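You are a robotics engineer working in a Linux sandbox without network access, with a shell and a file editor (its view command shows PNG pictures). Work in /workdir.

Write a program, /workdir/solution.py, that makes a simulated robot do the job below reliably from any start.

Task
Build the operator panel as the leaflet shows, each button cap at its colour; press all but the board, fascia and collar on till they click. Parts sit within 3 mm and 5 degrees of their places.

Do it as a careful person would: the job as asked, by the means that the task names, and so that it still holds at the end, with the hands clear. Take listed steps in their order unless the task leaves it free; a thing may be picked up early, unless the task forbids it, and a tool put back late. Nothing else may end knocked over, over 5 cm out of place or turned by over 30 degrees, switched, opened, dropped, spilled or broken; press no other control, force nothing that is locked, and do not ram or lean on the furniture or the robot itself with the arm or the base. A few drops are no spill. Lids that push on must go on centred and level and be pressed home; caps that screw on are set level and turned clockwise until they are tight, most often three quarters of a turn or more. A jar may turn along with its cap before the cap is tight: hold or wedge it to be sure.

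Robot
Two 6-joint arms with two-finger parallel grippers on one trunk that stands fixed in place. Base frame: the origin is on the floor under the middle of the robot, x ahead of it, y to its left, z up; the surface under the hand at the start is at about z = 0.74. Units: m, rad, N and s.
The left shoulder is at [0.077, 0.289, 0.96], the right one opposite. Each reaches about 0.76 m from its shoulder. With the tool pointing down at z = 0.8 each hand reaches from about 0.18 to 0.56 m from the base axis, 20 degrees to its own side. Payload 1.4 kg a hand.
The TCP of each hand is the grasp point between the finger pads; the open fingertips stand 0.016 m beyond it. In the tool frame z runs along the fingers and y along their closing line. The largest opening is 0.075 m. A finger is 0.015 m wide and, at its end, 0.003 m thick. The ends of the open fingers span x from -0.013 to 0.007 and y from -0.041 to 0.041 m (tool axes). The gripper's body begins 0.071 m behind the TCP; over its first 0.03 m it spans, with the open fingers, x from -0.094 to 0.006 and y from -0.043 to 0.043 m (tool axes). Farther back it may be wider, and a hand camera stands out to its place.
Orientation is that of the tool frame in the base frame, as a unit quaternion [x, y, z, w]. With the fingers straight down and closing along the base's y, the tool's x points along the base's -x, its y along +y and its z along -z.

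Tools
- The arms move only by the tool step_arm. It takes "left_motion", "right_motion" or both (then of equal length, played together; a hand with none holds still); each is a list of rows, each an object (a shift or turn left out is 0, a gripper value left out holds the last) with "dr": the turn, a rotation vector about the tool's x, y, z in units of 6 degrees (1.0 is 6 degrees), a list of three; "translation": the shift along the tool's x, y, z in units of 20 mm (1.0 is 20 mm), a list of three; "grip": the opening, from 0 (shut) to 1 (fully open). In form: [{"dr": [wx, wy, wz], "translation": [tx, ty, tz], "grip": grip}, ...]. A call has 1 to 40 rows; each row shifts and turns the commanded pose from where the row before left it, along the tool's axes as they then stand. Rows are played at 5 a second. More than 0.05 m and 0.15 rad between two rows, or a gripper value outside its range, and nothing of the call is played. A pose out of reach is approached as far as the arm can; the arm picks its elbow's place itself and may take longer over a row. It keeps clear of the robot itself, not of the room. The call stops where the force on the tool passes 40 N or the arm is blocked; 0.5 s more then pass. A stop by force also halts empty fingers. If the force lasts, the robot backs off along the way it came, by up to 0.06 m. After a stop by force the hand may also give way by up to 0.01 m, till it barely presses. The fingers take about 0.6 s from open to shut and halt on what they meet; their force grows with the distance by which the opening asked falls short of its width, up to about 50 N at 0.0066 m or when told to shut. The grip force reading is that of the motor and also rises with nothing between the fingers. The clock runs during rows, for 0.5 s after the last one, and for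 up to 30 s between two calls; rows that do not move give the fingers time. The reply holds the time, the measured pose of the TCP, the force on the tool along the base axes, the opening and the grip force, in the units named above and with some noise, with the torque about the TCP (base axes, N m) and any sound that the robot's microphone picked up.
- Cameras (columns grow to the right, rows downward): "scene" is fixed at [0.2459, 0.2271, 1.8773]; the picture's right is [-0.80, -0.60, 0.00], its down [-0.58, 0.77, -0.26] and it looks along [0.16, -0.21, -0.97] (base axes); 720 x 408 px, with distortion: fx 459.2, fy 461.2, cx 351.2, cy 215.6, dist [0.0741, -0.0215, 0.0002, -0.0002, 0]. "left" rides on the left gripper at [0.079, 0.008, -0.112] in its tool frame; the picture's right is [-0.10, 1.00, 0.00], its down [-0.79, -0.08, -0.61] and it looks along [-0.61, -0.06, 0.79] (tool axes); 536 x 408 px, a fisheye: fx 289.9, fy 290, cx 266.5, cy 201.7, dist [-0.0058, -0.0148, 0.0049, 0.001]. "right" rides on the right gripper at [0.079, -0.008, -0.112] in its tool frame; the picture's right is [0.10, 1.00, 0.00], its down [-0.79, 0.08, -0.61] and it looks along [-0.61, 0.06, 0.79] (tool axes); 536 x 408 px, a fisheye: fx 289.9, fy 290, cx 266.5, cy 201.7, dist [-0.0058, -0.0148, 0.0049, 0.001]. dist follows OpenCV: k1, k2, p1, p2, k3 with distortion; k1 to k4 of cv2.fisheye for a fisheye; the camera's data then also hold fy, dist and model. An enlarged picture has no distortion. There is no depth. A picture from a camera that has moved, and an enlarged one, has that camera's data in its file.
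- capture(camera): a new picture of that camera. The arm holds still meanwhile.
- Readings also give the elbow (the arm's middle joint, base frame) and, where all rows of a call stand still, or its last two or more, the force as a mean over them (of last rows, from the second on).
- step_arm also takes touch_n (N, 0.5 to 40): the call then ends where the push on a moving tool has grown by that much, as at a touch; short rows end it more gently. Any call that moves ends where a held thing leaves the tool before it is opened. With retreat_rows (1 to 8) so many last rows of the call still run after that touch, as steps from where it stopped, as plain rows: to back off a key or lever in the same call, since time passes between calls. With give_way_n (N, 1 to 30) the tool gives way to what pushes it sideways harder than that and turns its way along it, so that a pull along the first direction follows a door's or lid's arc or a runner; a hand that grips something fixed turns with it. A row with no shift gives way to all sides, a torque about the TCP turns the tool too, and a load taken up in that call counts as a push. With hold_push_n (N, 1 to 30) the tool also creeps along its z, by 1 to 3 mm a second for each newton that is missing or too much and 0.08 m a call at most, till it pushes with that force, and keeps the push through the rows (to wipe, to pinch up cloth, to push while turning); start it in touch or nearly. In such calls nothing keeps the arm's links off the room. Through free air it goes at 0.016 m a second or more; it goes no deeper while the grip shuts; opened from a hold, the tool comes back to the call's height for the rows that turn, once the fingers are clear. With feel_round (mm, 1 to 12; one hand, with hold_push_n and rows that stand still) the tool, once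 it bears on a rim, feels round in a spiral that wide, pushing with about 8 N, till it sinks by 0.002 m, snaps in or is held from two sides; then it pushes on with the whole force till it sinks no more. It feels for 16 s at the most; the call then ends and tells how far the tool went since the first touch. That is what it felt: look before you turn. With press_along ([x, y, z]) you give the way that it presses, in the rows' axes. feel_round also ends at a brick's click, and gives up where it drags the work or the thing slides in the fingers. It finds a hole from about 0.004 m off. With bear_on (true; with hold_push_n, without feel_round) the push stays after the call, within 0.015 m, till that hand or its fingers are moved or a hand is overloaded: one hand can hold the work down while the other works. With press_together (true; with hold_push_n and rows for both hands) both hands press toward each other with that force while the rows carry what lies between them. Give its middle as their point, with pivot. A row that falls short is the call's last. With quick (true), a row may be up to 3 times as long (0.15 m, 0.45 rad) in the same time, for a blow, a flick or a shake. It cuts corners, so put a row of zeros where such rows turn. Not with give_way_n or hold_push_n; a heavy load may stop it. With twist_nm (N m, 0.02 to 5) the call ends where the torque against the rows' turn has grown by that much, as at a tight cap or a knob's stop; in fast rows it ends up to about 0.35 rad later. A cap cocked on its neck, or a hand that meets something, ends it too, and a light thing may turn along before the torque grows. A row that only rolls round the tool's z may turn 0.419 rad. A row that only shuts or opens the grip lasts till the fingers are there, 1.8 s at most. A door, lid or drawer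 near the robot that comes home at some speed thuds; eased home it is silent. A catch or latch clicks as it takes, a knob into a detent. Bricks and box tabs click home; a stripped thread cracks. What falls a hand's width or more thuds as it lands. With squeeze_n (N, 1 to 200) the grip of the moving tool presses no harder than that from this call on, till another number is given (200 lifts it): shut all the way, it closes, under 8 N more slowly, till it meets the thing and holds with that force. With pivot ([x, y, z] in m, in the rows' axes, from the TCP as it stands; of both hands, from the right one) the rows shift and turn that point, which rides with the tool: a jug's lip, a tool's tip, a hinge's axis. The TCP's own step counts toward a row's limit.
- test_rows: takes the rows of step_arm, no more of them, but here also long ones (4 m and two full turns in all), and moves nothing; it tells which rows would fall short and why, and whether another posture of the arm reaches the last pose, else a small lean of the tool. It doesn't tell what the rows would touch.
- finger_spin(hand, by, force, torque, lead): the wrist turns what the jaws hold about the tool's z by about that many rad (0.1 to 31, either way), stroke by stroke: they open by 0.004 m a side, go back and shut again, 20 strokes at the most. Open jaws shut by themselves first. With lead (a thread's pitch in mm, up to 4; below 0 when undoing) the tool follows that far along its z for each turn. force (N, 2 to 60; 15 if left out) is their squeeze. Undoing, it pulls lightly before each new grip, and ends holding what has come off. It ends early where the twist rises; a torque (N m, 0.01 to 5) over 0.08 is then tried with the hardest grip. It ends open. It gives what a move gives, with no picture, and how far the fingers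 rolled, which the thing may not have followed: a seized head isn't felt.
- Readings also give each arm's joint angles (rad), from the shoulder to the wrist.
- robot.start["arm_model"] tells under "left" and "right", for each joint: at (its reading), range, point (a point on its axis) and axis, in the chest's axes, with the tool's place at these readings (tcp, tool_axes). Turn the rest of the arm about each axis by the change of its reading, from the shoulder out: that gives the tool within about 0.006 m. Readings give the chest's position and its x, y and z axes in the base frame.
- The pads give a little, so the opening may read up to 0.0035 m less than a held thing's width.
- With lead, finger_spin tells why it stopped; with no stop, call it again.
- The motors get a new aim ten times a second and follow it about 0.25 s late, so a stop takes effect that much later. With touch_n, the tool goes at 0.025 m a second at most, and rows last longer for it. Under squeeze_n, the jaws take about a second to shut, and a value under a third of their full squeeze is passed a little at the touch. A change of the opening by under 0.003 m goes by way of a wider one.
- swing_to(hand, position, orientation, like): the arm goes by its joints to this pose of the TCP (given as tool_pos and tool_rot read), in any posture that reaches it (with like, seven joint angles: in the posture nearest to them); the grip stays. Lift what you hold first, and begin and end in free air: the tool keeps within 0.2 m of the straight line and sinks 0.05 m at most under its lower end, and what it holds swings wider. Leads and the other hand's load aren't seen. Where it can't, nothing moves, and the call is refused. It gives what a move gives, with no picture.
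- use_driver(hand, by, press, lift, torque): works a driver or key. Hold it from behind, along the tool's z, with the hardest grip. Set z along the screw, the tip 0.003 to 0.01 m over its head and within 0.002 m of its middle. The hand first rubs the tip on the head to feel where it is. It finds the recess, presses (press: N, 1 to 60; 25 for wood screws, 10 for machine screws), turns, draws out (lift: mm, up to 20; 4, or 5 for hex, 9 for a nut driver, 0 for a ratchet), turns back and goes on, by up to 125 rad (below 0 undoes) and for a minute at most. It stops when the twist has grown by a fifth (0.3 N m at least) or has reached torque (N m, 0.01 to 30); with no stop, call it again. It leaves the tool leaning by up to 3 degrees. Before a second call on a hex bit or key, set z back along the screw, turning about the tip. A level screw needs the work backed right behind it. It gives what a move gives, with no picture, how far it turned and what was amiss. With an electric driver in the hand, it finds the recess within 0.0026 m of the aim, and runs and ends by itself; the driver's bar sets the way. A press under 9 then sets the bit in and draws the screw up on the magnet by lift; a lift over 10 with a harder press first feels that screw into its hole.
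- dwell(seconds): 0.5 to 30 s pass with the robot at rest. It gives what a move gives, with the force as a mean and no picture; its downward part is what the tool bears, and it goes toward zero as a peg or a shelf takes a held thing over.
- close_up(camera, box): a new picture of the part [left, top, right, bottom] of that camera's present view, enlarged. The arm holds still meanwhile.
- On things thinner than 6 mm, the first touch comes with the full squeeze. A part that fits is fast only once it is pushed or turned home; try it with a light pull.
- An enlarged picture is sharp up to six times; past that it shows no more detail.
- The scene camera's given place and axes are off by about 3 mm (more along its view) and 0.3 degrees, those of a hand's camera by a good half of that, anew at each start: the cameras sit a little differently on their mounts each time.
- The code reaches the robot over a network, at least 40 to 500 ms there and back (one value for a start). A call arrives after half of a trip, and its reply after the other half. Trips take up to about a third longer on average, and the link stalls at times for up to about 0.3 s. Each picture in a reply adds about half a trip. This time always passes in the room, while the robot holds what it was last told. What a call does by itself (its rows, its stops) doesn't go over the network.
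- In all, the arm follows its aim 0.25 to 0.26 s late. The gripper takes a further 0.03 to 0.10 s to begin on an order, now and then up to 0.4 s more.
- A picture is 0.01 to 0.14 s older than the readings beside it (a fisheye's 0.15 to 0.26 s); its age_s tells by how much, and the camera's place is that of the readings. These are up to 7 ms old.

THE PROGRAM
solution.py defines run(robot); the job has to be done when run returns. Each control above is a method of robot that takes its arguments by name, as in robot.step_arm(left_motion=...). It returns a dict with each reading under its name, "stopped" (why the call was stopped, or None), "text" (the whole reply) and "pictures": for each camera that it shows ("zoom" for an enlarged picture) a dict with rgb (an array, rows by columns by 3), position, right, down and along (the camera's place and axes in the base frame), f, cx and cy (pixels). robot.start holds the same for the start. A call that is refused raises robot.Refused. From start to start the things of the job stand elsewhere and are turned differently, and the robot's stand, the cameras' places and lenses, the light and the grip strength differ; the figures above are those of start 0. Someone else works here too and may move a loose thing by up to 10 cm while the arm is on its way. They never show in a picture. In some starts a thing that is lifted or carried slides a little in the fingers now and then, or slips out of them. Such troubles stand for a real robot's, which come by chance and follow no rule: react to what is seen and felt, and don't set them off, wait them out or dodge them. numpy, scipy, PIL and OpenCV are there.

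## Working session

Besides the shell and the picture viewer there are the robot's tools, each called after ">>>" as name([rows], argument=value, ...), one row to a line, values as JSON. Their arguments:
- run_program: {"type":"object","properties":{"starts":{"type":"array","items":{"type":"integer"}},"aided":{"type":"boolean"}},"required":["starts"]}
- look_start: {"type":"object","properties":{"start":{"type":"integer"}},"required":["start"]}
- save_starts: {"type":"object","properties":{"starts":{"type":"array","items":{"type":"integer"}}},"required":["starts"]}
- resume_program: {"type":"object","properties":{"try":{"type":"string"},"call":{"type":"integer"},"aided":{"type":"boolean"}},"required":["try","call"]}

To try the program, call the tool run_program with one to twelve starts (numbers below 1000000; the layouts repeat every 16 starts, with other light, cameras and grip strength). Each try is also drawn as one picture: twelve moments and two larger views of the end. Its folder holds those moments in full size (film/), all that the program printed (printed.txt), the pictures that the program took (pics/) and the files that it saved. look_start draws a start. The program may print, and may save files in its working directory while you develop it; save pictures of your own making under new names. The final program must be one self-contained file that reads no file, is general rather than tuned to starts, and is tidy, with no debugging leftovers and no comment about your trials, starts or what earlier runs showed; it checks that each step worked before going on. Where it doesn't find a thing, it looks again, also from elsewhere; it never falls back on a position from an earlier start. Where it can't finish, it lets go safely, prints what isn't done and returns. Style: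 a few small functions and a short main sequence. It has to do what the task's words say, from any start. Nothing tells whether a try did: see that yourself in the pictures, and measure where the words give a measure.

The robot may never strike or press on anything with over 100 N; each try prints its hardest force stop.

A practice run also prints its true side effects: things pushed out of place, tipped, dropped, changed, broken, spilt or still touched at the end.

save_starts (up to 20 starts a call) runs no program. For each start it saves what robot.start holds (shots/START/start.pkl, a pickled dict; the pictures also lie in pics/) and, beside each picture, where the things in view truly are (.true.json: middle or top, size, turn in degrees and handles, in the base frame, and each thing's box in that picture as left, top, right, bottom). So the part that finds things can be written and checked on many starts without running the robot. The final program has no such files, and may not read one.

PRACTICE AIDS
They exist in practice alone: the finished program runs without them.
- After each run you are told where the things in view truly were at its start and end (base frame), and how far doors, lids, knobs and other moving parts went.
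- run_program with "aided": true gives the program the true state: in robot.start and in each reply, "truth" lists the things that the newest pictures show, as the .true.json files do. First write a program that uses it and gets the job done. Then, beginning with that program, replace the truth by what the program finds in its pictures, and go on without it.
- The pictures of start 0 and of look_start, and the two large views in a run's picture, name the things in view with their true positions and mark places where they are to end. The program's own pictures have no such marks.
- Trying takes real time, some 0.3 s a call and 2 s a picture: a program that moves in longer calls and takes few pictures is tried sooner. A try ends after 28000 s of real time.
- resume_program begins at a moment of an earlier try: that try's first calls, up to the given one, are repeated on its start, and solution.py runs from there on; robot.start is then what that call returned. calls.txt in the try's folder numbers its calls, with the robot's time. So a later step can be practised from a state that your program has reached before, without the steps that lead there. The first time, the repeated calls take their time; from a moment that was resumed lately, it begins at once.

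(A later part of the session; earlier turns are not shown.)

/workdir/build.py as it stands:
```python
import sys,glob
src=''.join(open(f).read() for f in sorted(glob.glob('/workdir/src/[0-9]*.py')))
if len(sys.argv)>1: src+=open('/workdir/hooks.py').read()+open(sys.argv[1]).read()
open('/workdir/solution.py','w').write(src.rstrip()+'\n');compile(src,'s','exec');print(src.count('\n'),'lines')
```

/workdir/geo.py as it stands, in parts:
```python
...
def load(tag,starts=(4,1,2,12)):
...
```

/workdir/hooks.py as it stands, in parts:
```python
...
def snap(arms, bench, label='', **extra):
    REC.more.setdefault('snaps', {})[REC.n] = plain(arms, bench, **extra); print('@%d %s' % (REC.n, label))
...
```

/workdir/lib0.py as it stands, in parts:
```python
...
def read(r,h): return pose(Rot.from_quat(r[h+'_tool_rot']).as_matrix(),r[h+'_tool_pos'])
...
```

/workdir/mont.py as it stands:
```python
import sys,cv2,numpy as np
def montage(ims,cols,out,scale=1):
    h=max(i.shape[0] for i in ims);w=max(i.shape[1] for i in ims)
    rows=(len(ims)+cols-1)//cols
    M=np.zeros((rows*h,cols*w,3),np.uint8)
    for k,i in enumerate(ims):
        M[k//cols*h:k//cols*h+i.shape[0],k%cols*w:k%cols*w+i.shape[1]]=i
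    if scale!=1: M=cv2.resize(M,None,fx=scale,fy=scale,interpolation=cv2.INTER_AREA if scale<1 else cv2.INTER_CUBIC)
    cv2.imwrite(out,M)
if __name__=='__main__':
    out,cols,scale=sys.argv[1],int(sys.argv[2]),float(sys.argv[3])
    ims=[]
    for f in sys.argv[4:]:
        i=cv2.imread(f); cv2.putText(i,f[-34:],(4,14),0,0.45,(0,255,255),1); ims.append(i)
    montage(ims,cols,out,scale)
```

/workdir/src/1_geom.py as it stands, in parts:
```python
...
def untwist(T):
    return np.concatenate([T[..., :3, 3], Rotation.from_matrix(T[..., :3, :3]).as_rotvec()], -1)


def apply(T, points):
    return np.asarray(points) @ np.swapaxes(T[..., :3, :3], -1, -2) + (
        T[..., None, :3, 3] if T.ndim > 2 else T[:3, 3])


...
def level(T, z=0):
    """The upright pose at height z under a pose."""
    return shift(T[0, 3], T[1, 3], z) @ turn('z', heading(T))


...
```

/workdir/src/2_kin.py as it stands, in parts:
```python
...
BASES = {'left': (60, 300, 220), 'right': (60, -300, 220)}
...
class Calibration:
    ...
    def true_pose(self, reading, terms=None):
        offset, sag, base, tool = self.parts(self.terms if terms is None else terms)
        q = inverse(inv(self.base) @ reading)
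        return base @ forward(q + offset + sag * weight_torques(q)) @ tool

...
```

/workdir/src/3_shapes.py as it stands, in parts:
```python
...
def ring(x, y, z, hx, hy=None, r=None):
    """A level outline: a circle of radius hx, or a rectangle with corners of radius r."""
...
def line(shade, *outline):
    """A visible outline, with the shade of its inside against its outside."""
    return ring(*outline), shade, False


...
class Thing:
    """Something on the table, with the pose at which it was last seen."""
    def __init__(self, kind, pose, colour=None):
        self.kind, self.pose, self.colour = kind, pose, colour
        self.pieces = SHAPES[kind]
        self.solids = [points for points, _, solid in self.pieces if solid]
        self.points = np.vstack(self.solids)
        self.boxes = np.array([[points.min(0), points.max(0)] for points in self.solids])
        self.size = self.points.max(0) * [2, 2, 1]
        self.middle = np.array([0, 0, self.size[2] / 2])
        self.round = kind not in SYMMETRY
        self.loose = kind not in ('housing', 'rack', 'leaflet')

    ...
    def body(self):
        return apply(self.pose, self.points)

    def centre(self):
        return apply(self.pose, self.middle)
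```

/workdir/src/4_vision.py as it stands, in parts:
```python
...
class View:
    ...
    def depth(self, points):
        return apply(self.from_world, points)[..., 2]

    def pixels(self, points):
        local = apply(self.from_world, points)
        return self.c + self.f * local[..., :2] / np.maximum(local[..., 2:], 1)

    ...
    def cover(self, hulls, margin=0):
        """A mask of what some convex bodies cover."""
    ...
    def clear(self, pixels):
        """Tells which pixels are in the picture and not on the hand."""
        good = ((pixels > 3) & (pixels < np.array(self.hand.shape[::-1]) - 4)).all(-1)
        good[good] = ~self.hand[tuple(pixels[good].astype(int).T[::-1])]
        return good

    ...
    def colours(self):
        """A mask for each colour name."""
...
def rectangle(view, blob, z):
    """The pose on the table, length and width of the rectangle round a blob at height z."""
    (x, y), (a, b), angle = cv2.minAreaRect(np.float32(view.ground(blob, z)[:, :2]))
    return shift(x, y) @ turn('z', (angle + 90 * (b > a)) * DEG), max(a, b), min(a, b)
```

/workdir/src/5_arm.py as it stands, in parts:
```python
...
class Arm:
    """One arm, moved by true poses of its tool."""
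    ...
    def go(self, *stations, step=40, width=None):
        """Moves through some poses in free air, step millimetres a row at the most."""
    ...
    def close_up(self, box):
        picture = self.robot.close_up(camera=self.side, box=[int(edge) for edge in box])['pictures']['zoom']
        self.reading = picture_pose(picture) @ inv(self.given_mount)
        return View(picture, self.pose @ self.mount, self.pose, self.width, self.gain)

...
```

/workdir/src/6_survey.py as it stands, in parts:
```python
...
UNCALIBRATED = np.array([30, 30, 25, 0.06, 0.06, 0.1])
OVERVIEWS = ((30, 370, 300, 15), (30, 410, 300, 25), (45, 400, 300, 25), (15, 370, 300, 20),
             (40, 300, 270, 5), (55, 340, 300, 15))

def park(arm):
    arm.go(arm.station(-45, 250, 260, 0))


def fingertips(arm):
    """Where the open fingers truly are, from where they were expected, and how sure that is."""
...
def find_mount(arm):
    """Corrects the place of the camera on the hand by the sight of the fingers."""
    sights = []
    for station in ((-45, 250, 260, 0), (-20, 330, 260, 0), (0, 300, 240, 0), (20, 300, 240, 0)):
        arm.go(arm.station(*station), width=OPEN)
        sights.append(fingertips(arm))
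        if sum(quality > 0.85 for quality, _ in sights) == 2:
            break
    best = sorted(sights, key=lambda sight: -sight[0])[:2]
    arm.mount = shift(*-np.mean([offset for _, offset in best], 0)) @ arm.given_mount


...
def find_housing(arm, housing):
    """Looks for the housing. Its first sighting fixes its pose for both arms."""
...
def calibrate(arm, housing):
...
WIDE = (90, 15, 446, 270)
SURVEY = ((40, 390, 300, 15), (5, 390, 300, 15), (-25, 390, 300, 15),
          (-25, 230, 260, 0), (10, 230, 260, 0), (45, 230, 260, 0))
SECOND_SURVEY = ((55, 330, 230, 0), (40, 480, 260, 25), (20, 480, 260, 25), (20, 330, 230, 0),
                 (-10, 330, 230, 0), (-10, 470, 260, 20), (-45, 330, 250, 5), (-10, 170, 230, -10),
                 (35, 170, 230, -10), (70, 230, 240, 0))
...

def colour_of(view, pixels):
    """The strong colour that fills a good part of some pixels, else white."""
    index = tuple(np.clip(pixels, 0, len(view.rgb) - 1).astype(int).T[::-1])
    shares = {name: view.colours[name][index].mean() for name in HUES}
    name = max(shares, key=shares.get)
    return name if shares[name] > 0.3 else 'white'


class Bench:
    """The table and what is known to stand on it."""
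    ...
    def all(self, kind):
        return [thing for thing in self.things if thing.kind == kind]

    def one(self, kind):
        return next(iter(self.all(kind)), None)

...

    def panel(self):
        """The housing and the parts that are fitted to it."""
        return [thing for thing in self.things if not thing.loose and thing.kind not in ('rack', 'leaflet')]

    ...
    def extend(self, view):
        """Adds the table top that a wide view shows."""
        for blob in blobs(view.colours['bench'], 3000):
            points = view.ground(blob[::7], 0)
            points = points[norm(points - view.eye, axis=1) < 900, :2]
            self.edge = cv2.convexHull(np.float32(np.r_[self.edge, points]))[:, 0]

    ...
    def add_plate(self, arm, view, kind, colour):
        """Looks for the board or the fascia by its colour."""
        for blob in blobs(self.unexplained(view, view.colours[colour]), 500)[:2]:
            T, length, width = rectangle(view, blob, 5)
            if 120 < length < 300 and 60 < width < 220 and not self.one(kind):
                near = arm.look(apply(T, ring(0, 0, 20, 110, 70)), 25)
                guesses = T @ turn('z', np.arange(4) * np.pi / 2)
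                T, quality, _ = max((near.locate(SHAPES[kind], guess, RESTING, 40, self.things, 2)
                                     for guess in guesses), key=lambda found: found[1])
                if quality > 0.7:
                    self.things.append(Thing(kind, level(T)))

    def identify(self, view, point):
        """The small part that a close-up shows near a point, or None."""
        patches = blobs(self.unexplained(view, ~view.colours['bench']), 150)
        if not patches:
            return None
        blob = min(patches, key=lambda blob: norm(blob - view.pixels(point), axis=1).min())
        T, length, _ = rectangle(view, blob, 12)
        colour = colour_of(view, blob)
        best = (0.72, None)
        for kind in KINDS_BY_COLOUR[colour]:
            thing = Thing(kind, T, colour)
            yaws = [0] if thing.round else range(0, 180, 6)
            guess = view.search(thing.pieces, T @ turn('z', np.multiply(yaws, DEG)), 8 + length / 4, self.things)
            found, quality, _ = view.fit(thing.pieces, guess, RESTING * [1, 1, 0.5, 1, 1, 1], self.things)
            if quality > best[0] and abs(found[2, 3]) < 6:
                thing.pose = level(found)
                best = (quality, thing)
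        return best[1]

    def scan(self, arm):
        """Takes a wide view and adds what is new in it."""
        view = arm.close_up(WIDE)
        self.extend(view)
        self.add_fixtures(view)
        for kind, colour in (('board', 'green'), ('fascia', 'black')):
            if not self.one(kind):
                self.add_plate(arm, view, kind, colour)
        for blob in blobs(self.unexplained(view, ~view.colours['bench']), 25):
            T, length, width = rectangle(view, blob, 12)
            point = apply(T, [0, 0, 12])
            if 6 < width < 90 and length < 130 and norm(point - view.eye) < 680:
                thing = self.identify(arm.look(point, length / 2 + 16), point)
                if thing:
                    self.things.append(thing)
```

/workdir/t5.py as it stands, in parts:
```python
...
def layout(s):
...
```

```bash
cd /workdir; cat t5.py; cat dv.py; cat sh.py; ls shots | tr '\n' ' '; python -c "
import json;d=json.load(open('shots/2/pics/000_scene.true.json')) if 0 else None" ; ls shots/2 shots/2/pics
```

```text
from dv import *
import time
HC=[(.53,.045),(.42,.13),(.58,.04),(.485,.05),(.41,.09),(.52,.05),(.59,-.02),(.52,.05),(.455,.08),(.55,.05),(.48,.13),(.53,0),(.50,.14),(.62,.12),(.49,.19),(.54,.11)]
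def seats(B):
    H=B.one('housing').pose;b=H@shift(z=9.6);f=H@shift(z=33)
    return [('board',b),('screen',b@shift(*DISPLAY,9.7))]+[('relay',b@shift(*p,5.6)) for p in RELAYS]+[('fascia',f)]+[('rivet',f@shift(*p,-2.5)) for p in CORNERS]+[('window',f@shift(*DISPLAY,7))]+[('cap',b@shift(x,-47,37.5)) for x in CAP_XS]+[('knob',b@shift(*p,37.5)) for p in POTS]+[('collar',f@shift(*POST,13)),('mushroom',f@shift(*POST,22))]
def layout(s):
    class R: start=pickle.load(open(f'shots/{s}/start.pkl','rb'))
    arms=[Arm(R,h) for h in BASES];H=Thing('housing',shift(*np.multiply(HC[s],1000))@turn('z',-np.pi/2));B=Bench(H);seen={}
    for f in glob.glob(f'runs/*_start{s}/printed.txt')[:0]: pass
    d=pickle.load(open(glob.glob(f'runs/00[67]_start{s}/data.pkl')[0],'rb'))
    L=[t for p in [d['start']]+[r for k,r in d['log']] for t in p.get('truth',[])]+json.load(open(f'shots/{s}/pics/000_scene.true.json'))['things']
    for t in L: seen[t['name'],tuple(t['centre'])]=t
    for t in seen.values():
        k=t['name'].split()[-1];B.things.append(Thing(k,shift(*np.multiply(t['centre'][:2],1000))@turn('z',t['yaw']*DEG),t['name'].split()[0]))
    x0=H.pose[0,3]-240;B.edge=np.float32([[x0,-500],[x0,700],[900,700],[900,-500]])
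    B.things+=[Thing('rack',H.pose@shift(y=-153)),Thing('leaflet',H.pose@shift(0,215 if s else 155))]
    return arms,B
def desc(t,st):
    g=st.grasp.tool;return '%s%s p%.0f w%.0f'%(st.arm.side[0],'!' if st.final else '(%.0f,%.0f,%.0f)'%(*st.pose[:2,3],heading(st.pose)/DEG),np.degrees(np.arccos(-g[2,2])),st.grasp.width)
def simulate(arms,B):
    out=[];n=0
    for kind,goal in seats(B):
        c=[t for t in B.all(kind) if t.loose]
        if not c: continue
        t=min(c,key=lambda t:norm(t.centre()-goal[:3,3]));txt=[]
        try:
            for _ in range(12):
                st=plan(B,arms,t,goal);n+=1
                if st.blockers:
                    o=st.blockers[0];ph=Thing(t.kind,st.pose);ph.loose=False;s2=plan(B,arms,o,None,[ph]);o.pose=s2.pose;txt.append(f'[{o.kind}]');continue
                txt.append(desc(t,st));t.pose=st.pose
                if st.final: break
            else: txt.append('LOOP')
        except Trouble as e: txt.append('FAIL');why(B,arms,t,goal)
        t.pose=goal;t.loose=False
        if len(txt)>1 or txt[0]=='FAIL' or kind in('window','screen','board'): out.append(kind+':'+' '.join(txt))
    return n,out
def why(B,arms,t,goal):
    rel=Relief(B,B.others(t));G=grasps_of(t);tu=turns_of(t);o=[]
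    class Free:
        cost=staticmethod(lambda p:np.zeros(p.shape[:-2]))
    for name,P in(('start',t.pose),('end',goal)):
        for a in arms:
            c=reach_costs(a,rel,P@tu,G,True).min(0);c0=reach_costs(a,Free,P@tu,G,True).min(0)
            f=lambda c:' '.join('w%.0f:%d..%d'%(w,*np.percentile([np.degrees(np.arccos(-g[2,2])).round() for g in G.tool[np.isfinite(c)&(G.width==w)]],[0,100])) for w in np.unique(G.width[np.isfinite(c)]))
            o.append(f'   {name} {a.side[0]} ok[{f(c)}] reach[{f(c0)}]')
    print(t.kind,t.pose[:2,3].round(),'%.0f'%(heading(t.pose)/DEG),'->',goal[:2,3].round());print('\n'.join(o))
if __name__=='__main__':
  for s in map(int,sys.argv[1:]):
    arms,B=layout(s);t0=time.time();n,out=simulate(arms,B)
    print(s,len(B.things),n,'%.0fs'%(time.time()-t0),' | '.join(out),flush=True)
# development helpers (offline)
import glob,pickle,sys,json
for _f in sorted(glob.glob('/workdir/src/[0-9]*.py')): exec(compile(open(_f).read(),_f,'exec'))
from mont import montage
np.set_printoptions(precision=2,suppress=True,linewidth=190)
def readpose(r,h):
    T=shift(*(np.multiply(r[h+'_tool_pos'],1000)-TABLE));T[:3,:3]=Rotation.from_quat(r[h+'_tool_rot']).as_matrix();return T
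PAL=dict(red=(0,0,255),orange=(0,128,255),yellow=(0,255,255),green=(0,200,0),blue=(255,0,0),bench=(200,170,130),black=(40,40,40),white=(255,255,255))
def labels(v,gain=None):
    im=np.zeros_like(v.rgb)
    for k,m in v.colours.items(): im[m]=PAL[k]
    return im
def overlay(v,items,scale=1,text='',im=None):
    im=cv2.resize(v.rgb[:,:,::-1].copy(),None,fx=scale,fy=scale) if im is None else im
    for pieces,T,*others in items:
        P,n,sh=v.outline(pieces,T,*others)
        if len(P)<2: continue
        uv=v.pixels(apply(T,P));way,w=v.edges(uv,n,sh,2)
        for u,e,ww in zip(uv,way,w): cv2.circle(im,tuple(np.round(((u+.5)*scale-.5)*16).astype(int)),14,(0,255,0) if abs(e)<1.2 and ww>0 else(0,0,255),-1,cv2.LINE_AA,4)
    for i,t in enumerate(text.split('\n')): cv2.putText(im,t,(4,16+18*i),0,.55,(0,0,0),3);cv2.putText(im,t,(4,16+18*i),0,.55,(0,255,255),1)
    return im
def oldview(p): return View(p,picture_pose(p),readpose(p['r'],p['cam']),p['r'][p['cam']+'_width']*1000,np.ones(3))
class Run:
    def __init__(s,name):
        s.dir=glob.glob(f'/workdir/runs/{name}')[0];s.d=pickle.load(open(s.dir+'/rec.pkl','rb'));s.views={v['n']:v for v in s.d['views']};s.fits=s.d['fits'];s.calls=s.d['calls']
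        fs=sorted(glob.glob(s.dir+'/pics/*_zoom.png'),key=lambda f:int(f.split('/')[-1].split('_')[0]));s.files=dict(zip(list(s.views)[::-1],fs[::-1]))
    def view(s,n):
        r=s.views[n];rgb=cv2.imread(s.files[n])[:,:,::-1].copy()
        v=View(dict(r,rgb=rgb),r['camera'],r['tool'],r['width'],r['gain']);v.rec=r;v.gain=r['gain'];v.n=n;return v
    def show(s,ns,cols=4,scale=.8,out='v/a.png',last=False):
        ims=[]
        for n in ns:
            v=s.view(n);F=[f for f in s.fits if f['n']==n];by={}
            for f in F:
                if f['q']>=by.get(f['kind'],{'q':-1})['q'] or last: by[f['kind']]=f
            ims.append(overlay(v,[(f['pieces'] or SHAPES[f['kind']],f['T'],[Thing(*o) for o in f['others']]) for f in by.values()],text='%d %s %s\n'%(n,v.rec['side'],v.rec['caller'])+'\n'.join('%s %.2f'%(f['kind'],f['q']) for f in by.values())))
        montage(ims,cols,out,scale)
from dv import *
r=Run(sys.argv[1]);ns=list(map(int,sys.argv[2].split(','))) if len(sys.argv)>2 else list(r.views)
r.show(ns,cols=int(sys.argv[3]) if len(sys.argv)>3 else 3,scale=float(sys.argv[4]) if len(sys.argv)>4 else .9)
0 1 10 11 12 13 14 15 2 3 4 5 6 7 8 9 shots/2:
pics
start.pkl

shots/2/pics:
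000_left.json
000_left.png
000_left.true.json
000_right.json
000_right.png
000_right.true.json
000_scene.json
000_scene.png
000_scene.true.json
```

```bash
cd /workdir && cat > t16.py <<'EOF'
from t5 import *
COL=dict(red=(0,0,255),orange=(0,128,255),yellow=(0,220,220),green=(0,170,0),blue=(255,0,0),black=(40,40,40))
def draw(B,s,k=.42,extra=()):
    im=np.full((int(800*k),int(1150*k),3),255,np.uint8)
    px=lambda p:np.stack([(650-p[...,1])*k,(850-p[...,0])*k],-1).round().astype(np.int32)
    for b in BASES.values():
        for r in (500,650): cv2.circle(im,tuple(px(np.array(b,float)).tolist()),int(r*k),(220,220,220))
    for t in B.things:
        b=t.body() if t.kind!='leaflet' else apply(t.pose,ring(0,65,0,200,65))
        cv2.fillConvexPoly(im,cv2.convexHull(px(b)),COL.get(t.colour,(170,170,170)))
        if t.kind in('fascia','board'): cv2.line(im,*[tuple(px(apply(t.pose,[x,-60,0])).tolist()) for x in(-70,70)],(255,255,0),2)
        if t.kind not in('cap','housing','leaflet','rack','fascia','board'): cv2.putText(im,t.kind[:2],tuple((px(t.centre())+[4,-3]).tolist()),0,.35,(0,0,0))
    cv2.putText(im,'%d (%d)'%(s,len(B.things)),(4,16),0,.6,(0,0,0));cv2.rectangle(im,(0,0),(im.shape[1]-1,im.shape[0]-1),(0,0,0))
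    return im
if __name__=='__main__': montage([draw(layout(s)[1],s) for s in range(16)],4,'v/a.png',1)
EOF
python t16.py && echo ok
```

```text
ok
```

View /workdir/v/a.png

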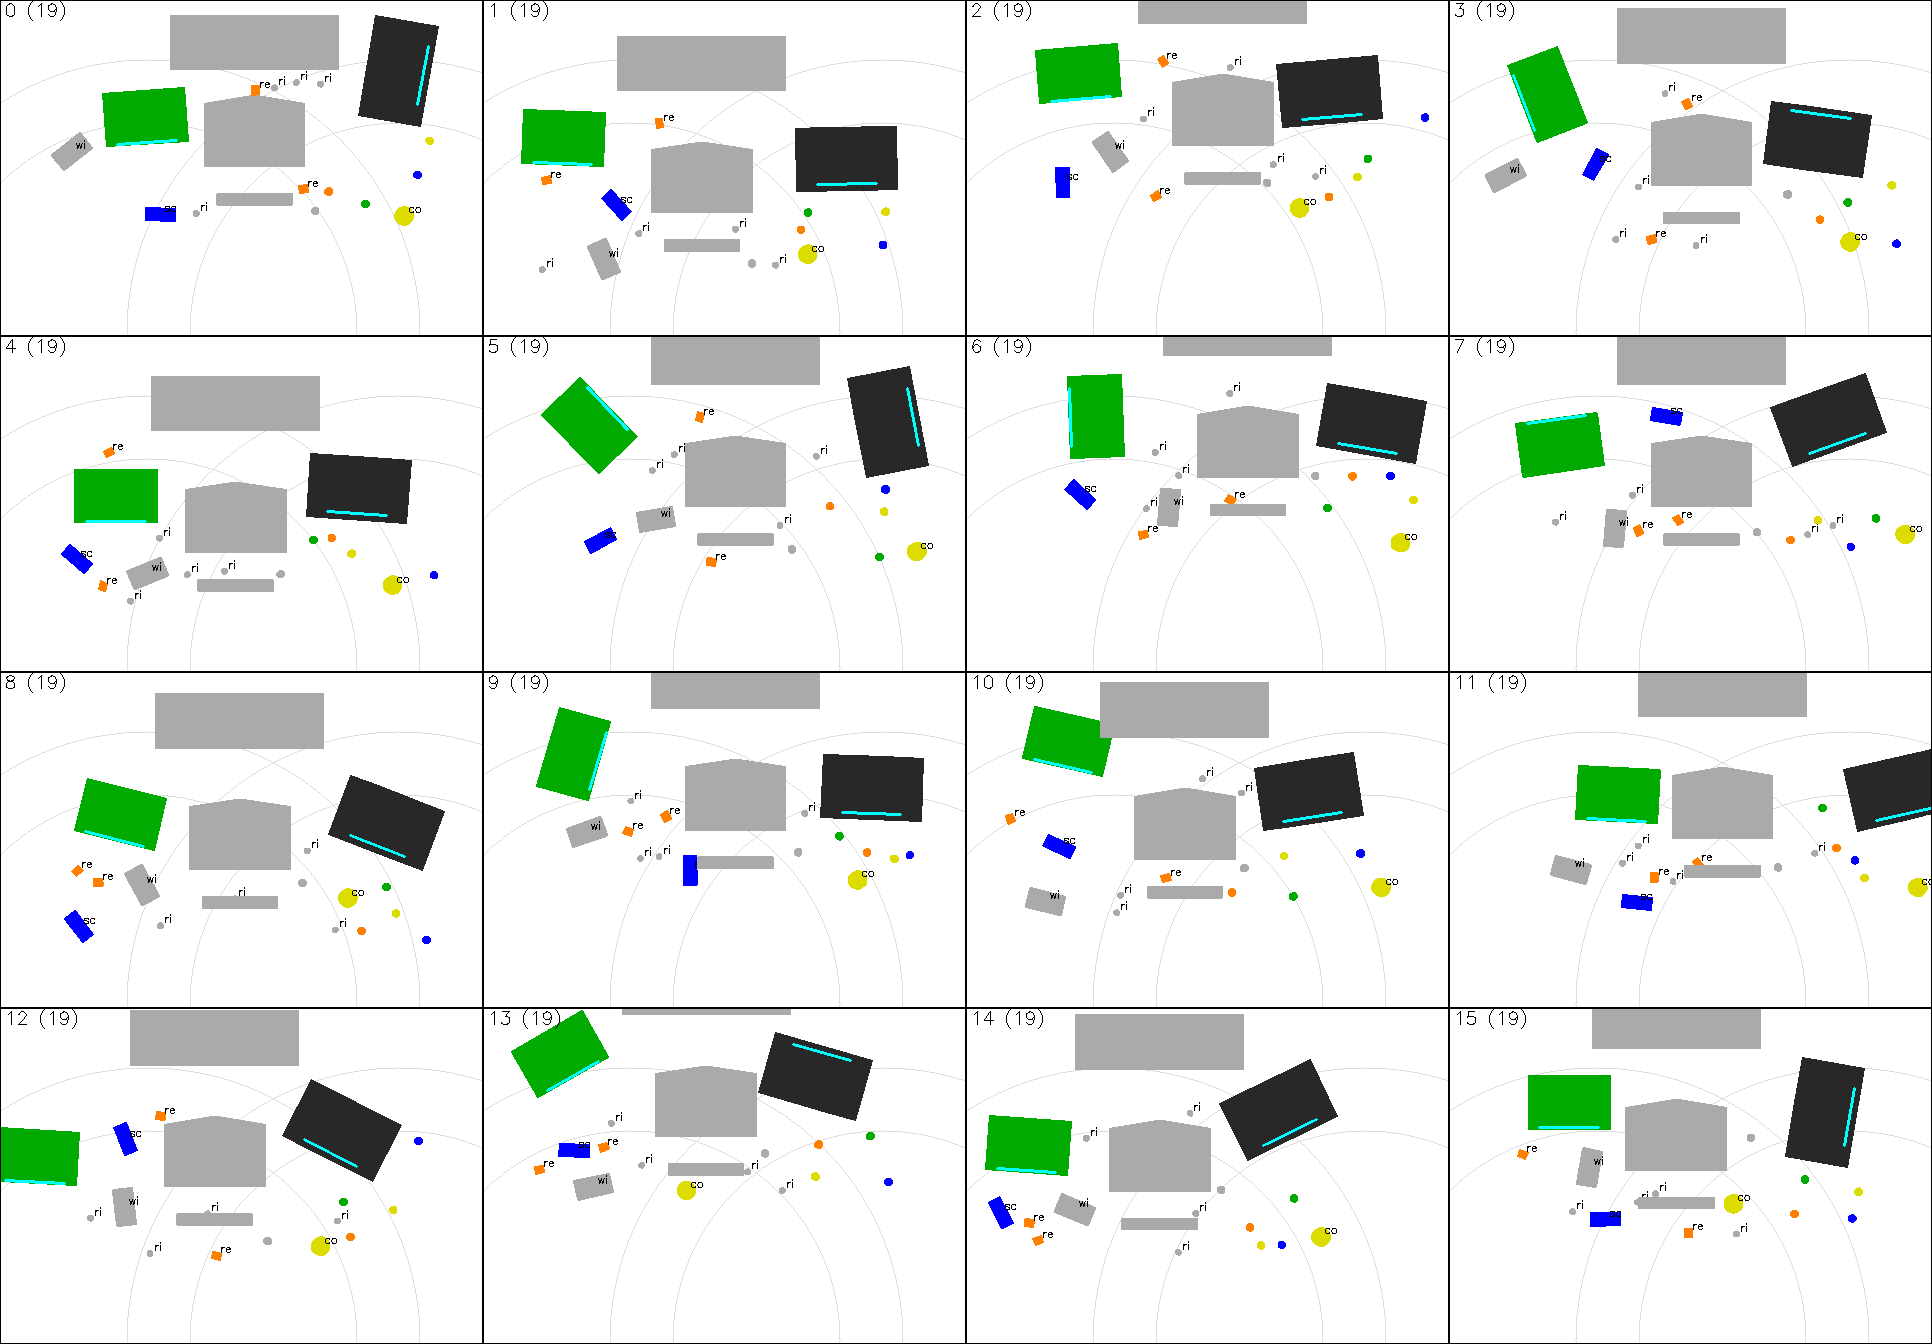

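```bash
cd /workdir && cat x/e2.py; cat t14.py | head -40; ls runs/011_start2 runs/011_start2/pics | head -30; cat runs/011_start2/printed.txt | head -50
```

```text
def experiment(R):
    arms=[Arm(R,s) for s in BASES];housing=bench=None
    park(arms[1])
    for a in arms:
        find_mount(a);housing=find_housing(a,housing);calibrate(a,housing);bench=bench or Bench(housing)
        print(a.side,(a.mount-a.given_mount)[:3,3],len(a.calibration.sights),np.array([np.r_[untwist(h@a.calibration.true_pose(r)@s)]*[1,1,1,57,57,57] for r,s,h,w in a.calibration.sights]).std(0))
        for st in SURVEY: a.go(a.station(*st));bench.scan(a)
        park(a)
    R.more=dict(things=dump(bench.things),edge=bench.edge,terms={a.side:a.calibration.terms for a in arms},sights={a.side:a.calibration.sights for a in arms},mount={a.side:a.mount for a in arms},gain={a.side:a.gain for a in arms})
    print(len(bench.things),sorted(map(str,bench.things)))
from dv import *
def jac(q):
    T=forward(q);D=forward(q+np.eye(6)*1e-5)
    return np.c_[(D-T)[:,:3,3]/1e-5/1000,Rotation.from_matrix(D[:,:3,:3]@T[:3,:3].T).as_rotvec()/1e-5].T
X=[];Y=[];base=shift(*BASES['left'])
for name in('013_start1','015_start1'):
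    r=Run(name);cmd=None
    for n,nm,k,rep in r.calls:
        if nm!='step_arm':continue
        R=readpose(rep,'left');rows=k['left_motion']
        if 'touch_n' in k or len(rows)!=4 or 'translation' not in rows[0] or 'dr' in rows[0]: cmd=R;first=None;continue
        for row in rows: cmd=cmd@twist(np.r_[np.multiply(row.get('translation',[0,0,0]),20),0,0,0])
        q=inverse(inv(base)@R);tau=jac(q).T@np.r_[rep['left_mean force'],rep['left_wrist_torque']];d=inverse(inv(base)@cmd)-q
        if first is None: first=(tau,d)
        else: X.append(tau-first[0]);Y.append(d-first[1])
X=np.array(X);Y=np.array(Y);print(len(X))
for j in range(6): print(j,'K %.1f'%(-(X[:,j]@Y[:,j])/(Y[:,j]@Y[:,j])),'corr %.2f'%np.corrcoef(X[:,j],Y[:,j])[0,1],'range',abs(X[:,j]).max().round(2))
runs/011_start2:
calls.txt
film
film.png
pics
printed.txt
rec.pkl
solution.py

runs/011_start2/pics:
000_left.json
000_left.png
000_right.json
000_right.png
000_scene.json
000_scene.png
004_zoom.json
004_zoom.png
006_zoom.json
006_zoom.png
008_zoom.json
008_zoom.png
011_zoom.json
011_zoom.png
013_zoom.json
013_zoom.png
015_zoom.json
015_zoom.png
018_zoom.json
018_zoom.png
left [-0.77  0.37  1.86] 9 [0.73 0.65 1.1  0.19 0.14 0.14]
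right [-2.19 -0.51  0.76] 7 [1.02 0.75 0.83 0.22 0.23 0.12]
30 ['blue cap', 'board', 'collar', 'collar', 'fascia', 'green cap', 'green cap', 'green cap', 'housing', 'knob', 'knob', 'knob', 'leaflet', 'mushroom', 'mushroom', 'orange cap', 'orange cap', 'rack', 'relay', 'relay', 'rivet', 'rivet', 'rivet', 'rivet', 'rivet', 'screen', 'white cap', 'window', 'yellow cap', 'yellow cap']
calls 105 real 218 wait 195
```

```bash
cd /workdir && python - <<'EOF'
import re
p='src/6_survey.py';s=open(p).read()
s=s.replace('''def park(arm):
    arm.go(arm.station(-45, 250, 260, 0))


''','')
s=s.replace("for station in ((-45, 250, 260, 0), (-20","for station in (PARKED, (-20")
s=s.replace("OVERVIEWS =","PARKED = (-45, 250, 260, 0)\nOVERVIEWS =")
s=s.replace('''

def colour_of(''','''
INVENTORY = {'leaflet': 1, 'rack': 1, 'board': 1, 'screen': 1, 'relay': 2, 'fascia': 1, 'rivet': 4,
             'window': 1, 'cap': 6, 'knob': 2, 'collar': 1, 'mushroom': 1}


def colour_of(''')
s=s.replace('''    def panel(self):''','''    def missing(self):
        return [kind for kind, count in INVENTORY.items() if len(self.all(kind)) < count]

    def add(self, thing):
        """Adds a part. Of two in one place, or of too many of a kind, the least sure is dropped."""
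        self.things.append(thing)
        rivals = [other for other in self.things if other.loose
                  and norm(other.centre() - thing.centre()) < (other.size[1] + thing.size[1]) / 3]
        for group, most in ((rivals, 1), (self.all(thing.kind), INVENTORY[thing.kind])):
            if len(group) > most and thing in self.things:
                self.things.remove(min(group, key=lambda other: other.sureness if other.loose else np.inf))

    def panel(self):''')
s=s.replace('''                if quality > 0.7:
                    self.things.append(Thing(kind, level(T)))''','''                if quality > 0.7:
                    self.add(Thing(kind, level(T)))''')
s=s.replace('''                thing.pose = level(found)
''','''                thing.pose, thing.sureness = level(found), quality - norm(point - view.eye) / 3000
''')
s=s.replace('''                if thing:
                    self.things.append(thing)
''','''                if thing:
                    self.add(thing)
''')
s=s.replace('''    def scan(self, arm):
        """Takes a wide view and adds what is new in it."""
        view = arm.close_up(WIDE)
        self.extend(view)
''','''    def drop_absent(self, view):
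        """Forgets the loose parts in whose place a view shows bare table."""
        for thing in [thing for thing in self.things if thing.loose]:
            if view.depth(thing.body()).min() > 40 and view.clear(view.pixels(thing.body())).all():
                covered = view.cover([apply(thing.pose, solid) for solid in thing.solids])
                if view.colours['bench'][covered].mean() > 0.65:
                    self.things.remove(thing)

    def scan(self, arm):
        """Takes a wide view and brings what is known up to date with it."""
        view = arm.close_up(WIDE)
        self.extend(view)
        self.drop_absent(view)
''')
s+='''

def first_look(arms):
    """Calibrates both arms on the housing and looks over the table."""
    bench = None
    arms[1].go(arms[1].station(*PARKED))
    for arm in arms:
        find_mount(arm)
        housing = find_housing(arm, bench and bench.one('housing'))
        calibrate(arm, housing)
        bench = bench or Bench(housing)
        for station in SURVEY:
            arm.go(arm.station(*station))
            bench.scan(arm)
        arm.go(arm.station(*PARKED))
    return bench
'''
open(p,'w').write(s)
p='src/3_shapes.py';s=open(p).read()
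s=s.replace("        self.loose = kind not in","        self.sureness = 0\n        self.loose = kind not in")
open(p,'w').write(s)
EOF
cat > x/e9.py <<'EOF'
def experiment(R):
    arms=[Arm(R,s) for s in BASES];bench=first_look(arms)
    for a in arms: print(a.side,(a.mount-a.given_mount)[:3,3],len(a.calibration.sights),np.array([np.r_[untwist(h@a.calibration.true_pose(r)@s)]*[1,1,1,57,57,57] for r,s,h,w in a.calibration.sights]).std(0))
    print(len(bench.things),bench.missing())
    for a in arms:
        if not bench.missing(): break
        for st in SECOND_SURVEY:
            if bench.missing(): a.go(a.station(*st));bench.scan(a)
        a.go(a.station(*PARKED))
    print(len(bench.things),bench.missing(),sorted(t.colour for t in bench.all('cap')));snap(arms,bench,'surveyed')
EOF
python build.py x/e9.py
```

```text
1433 lines
```

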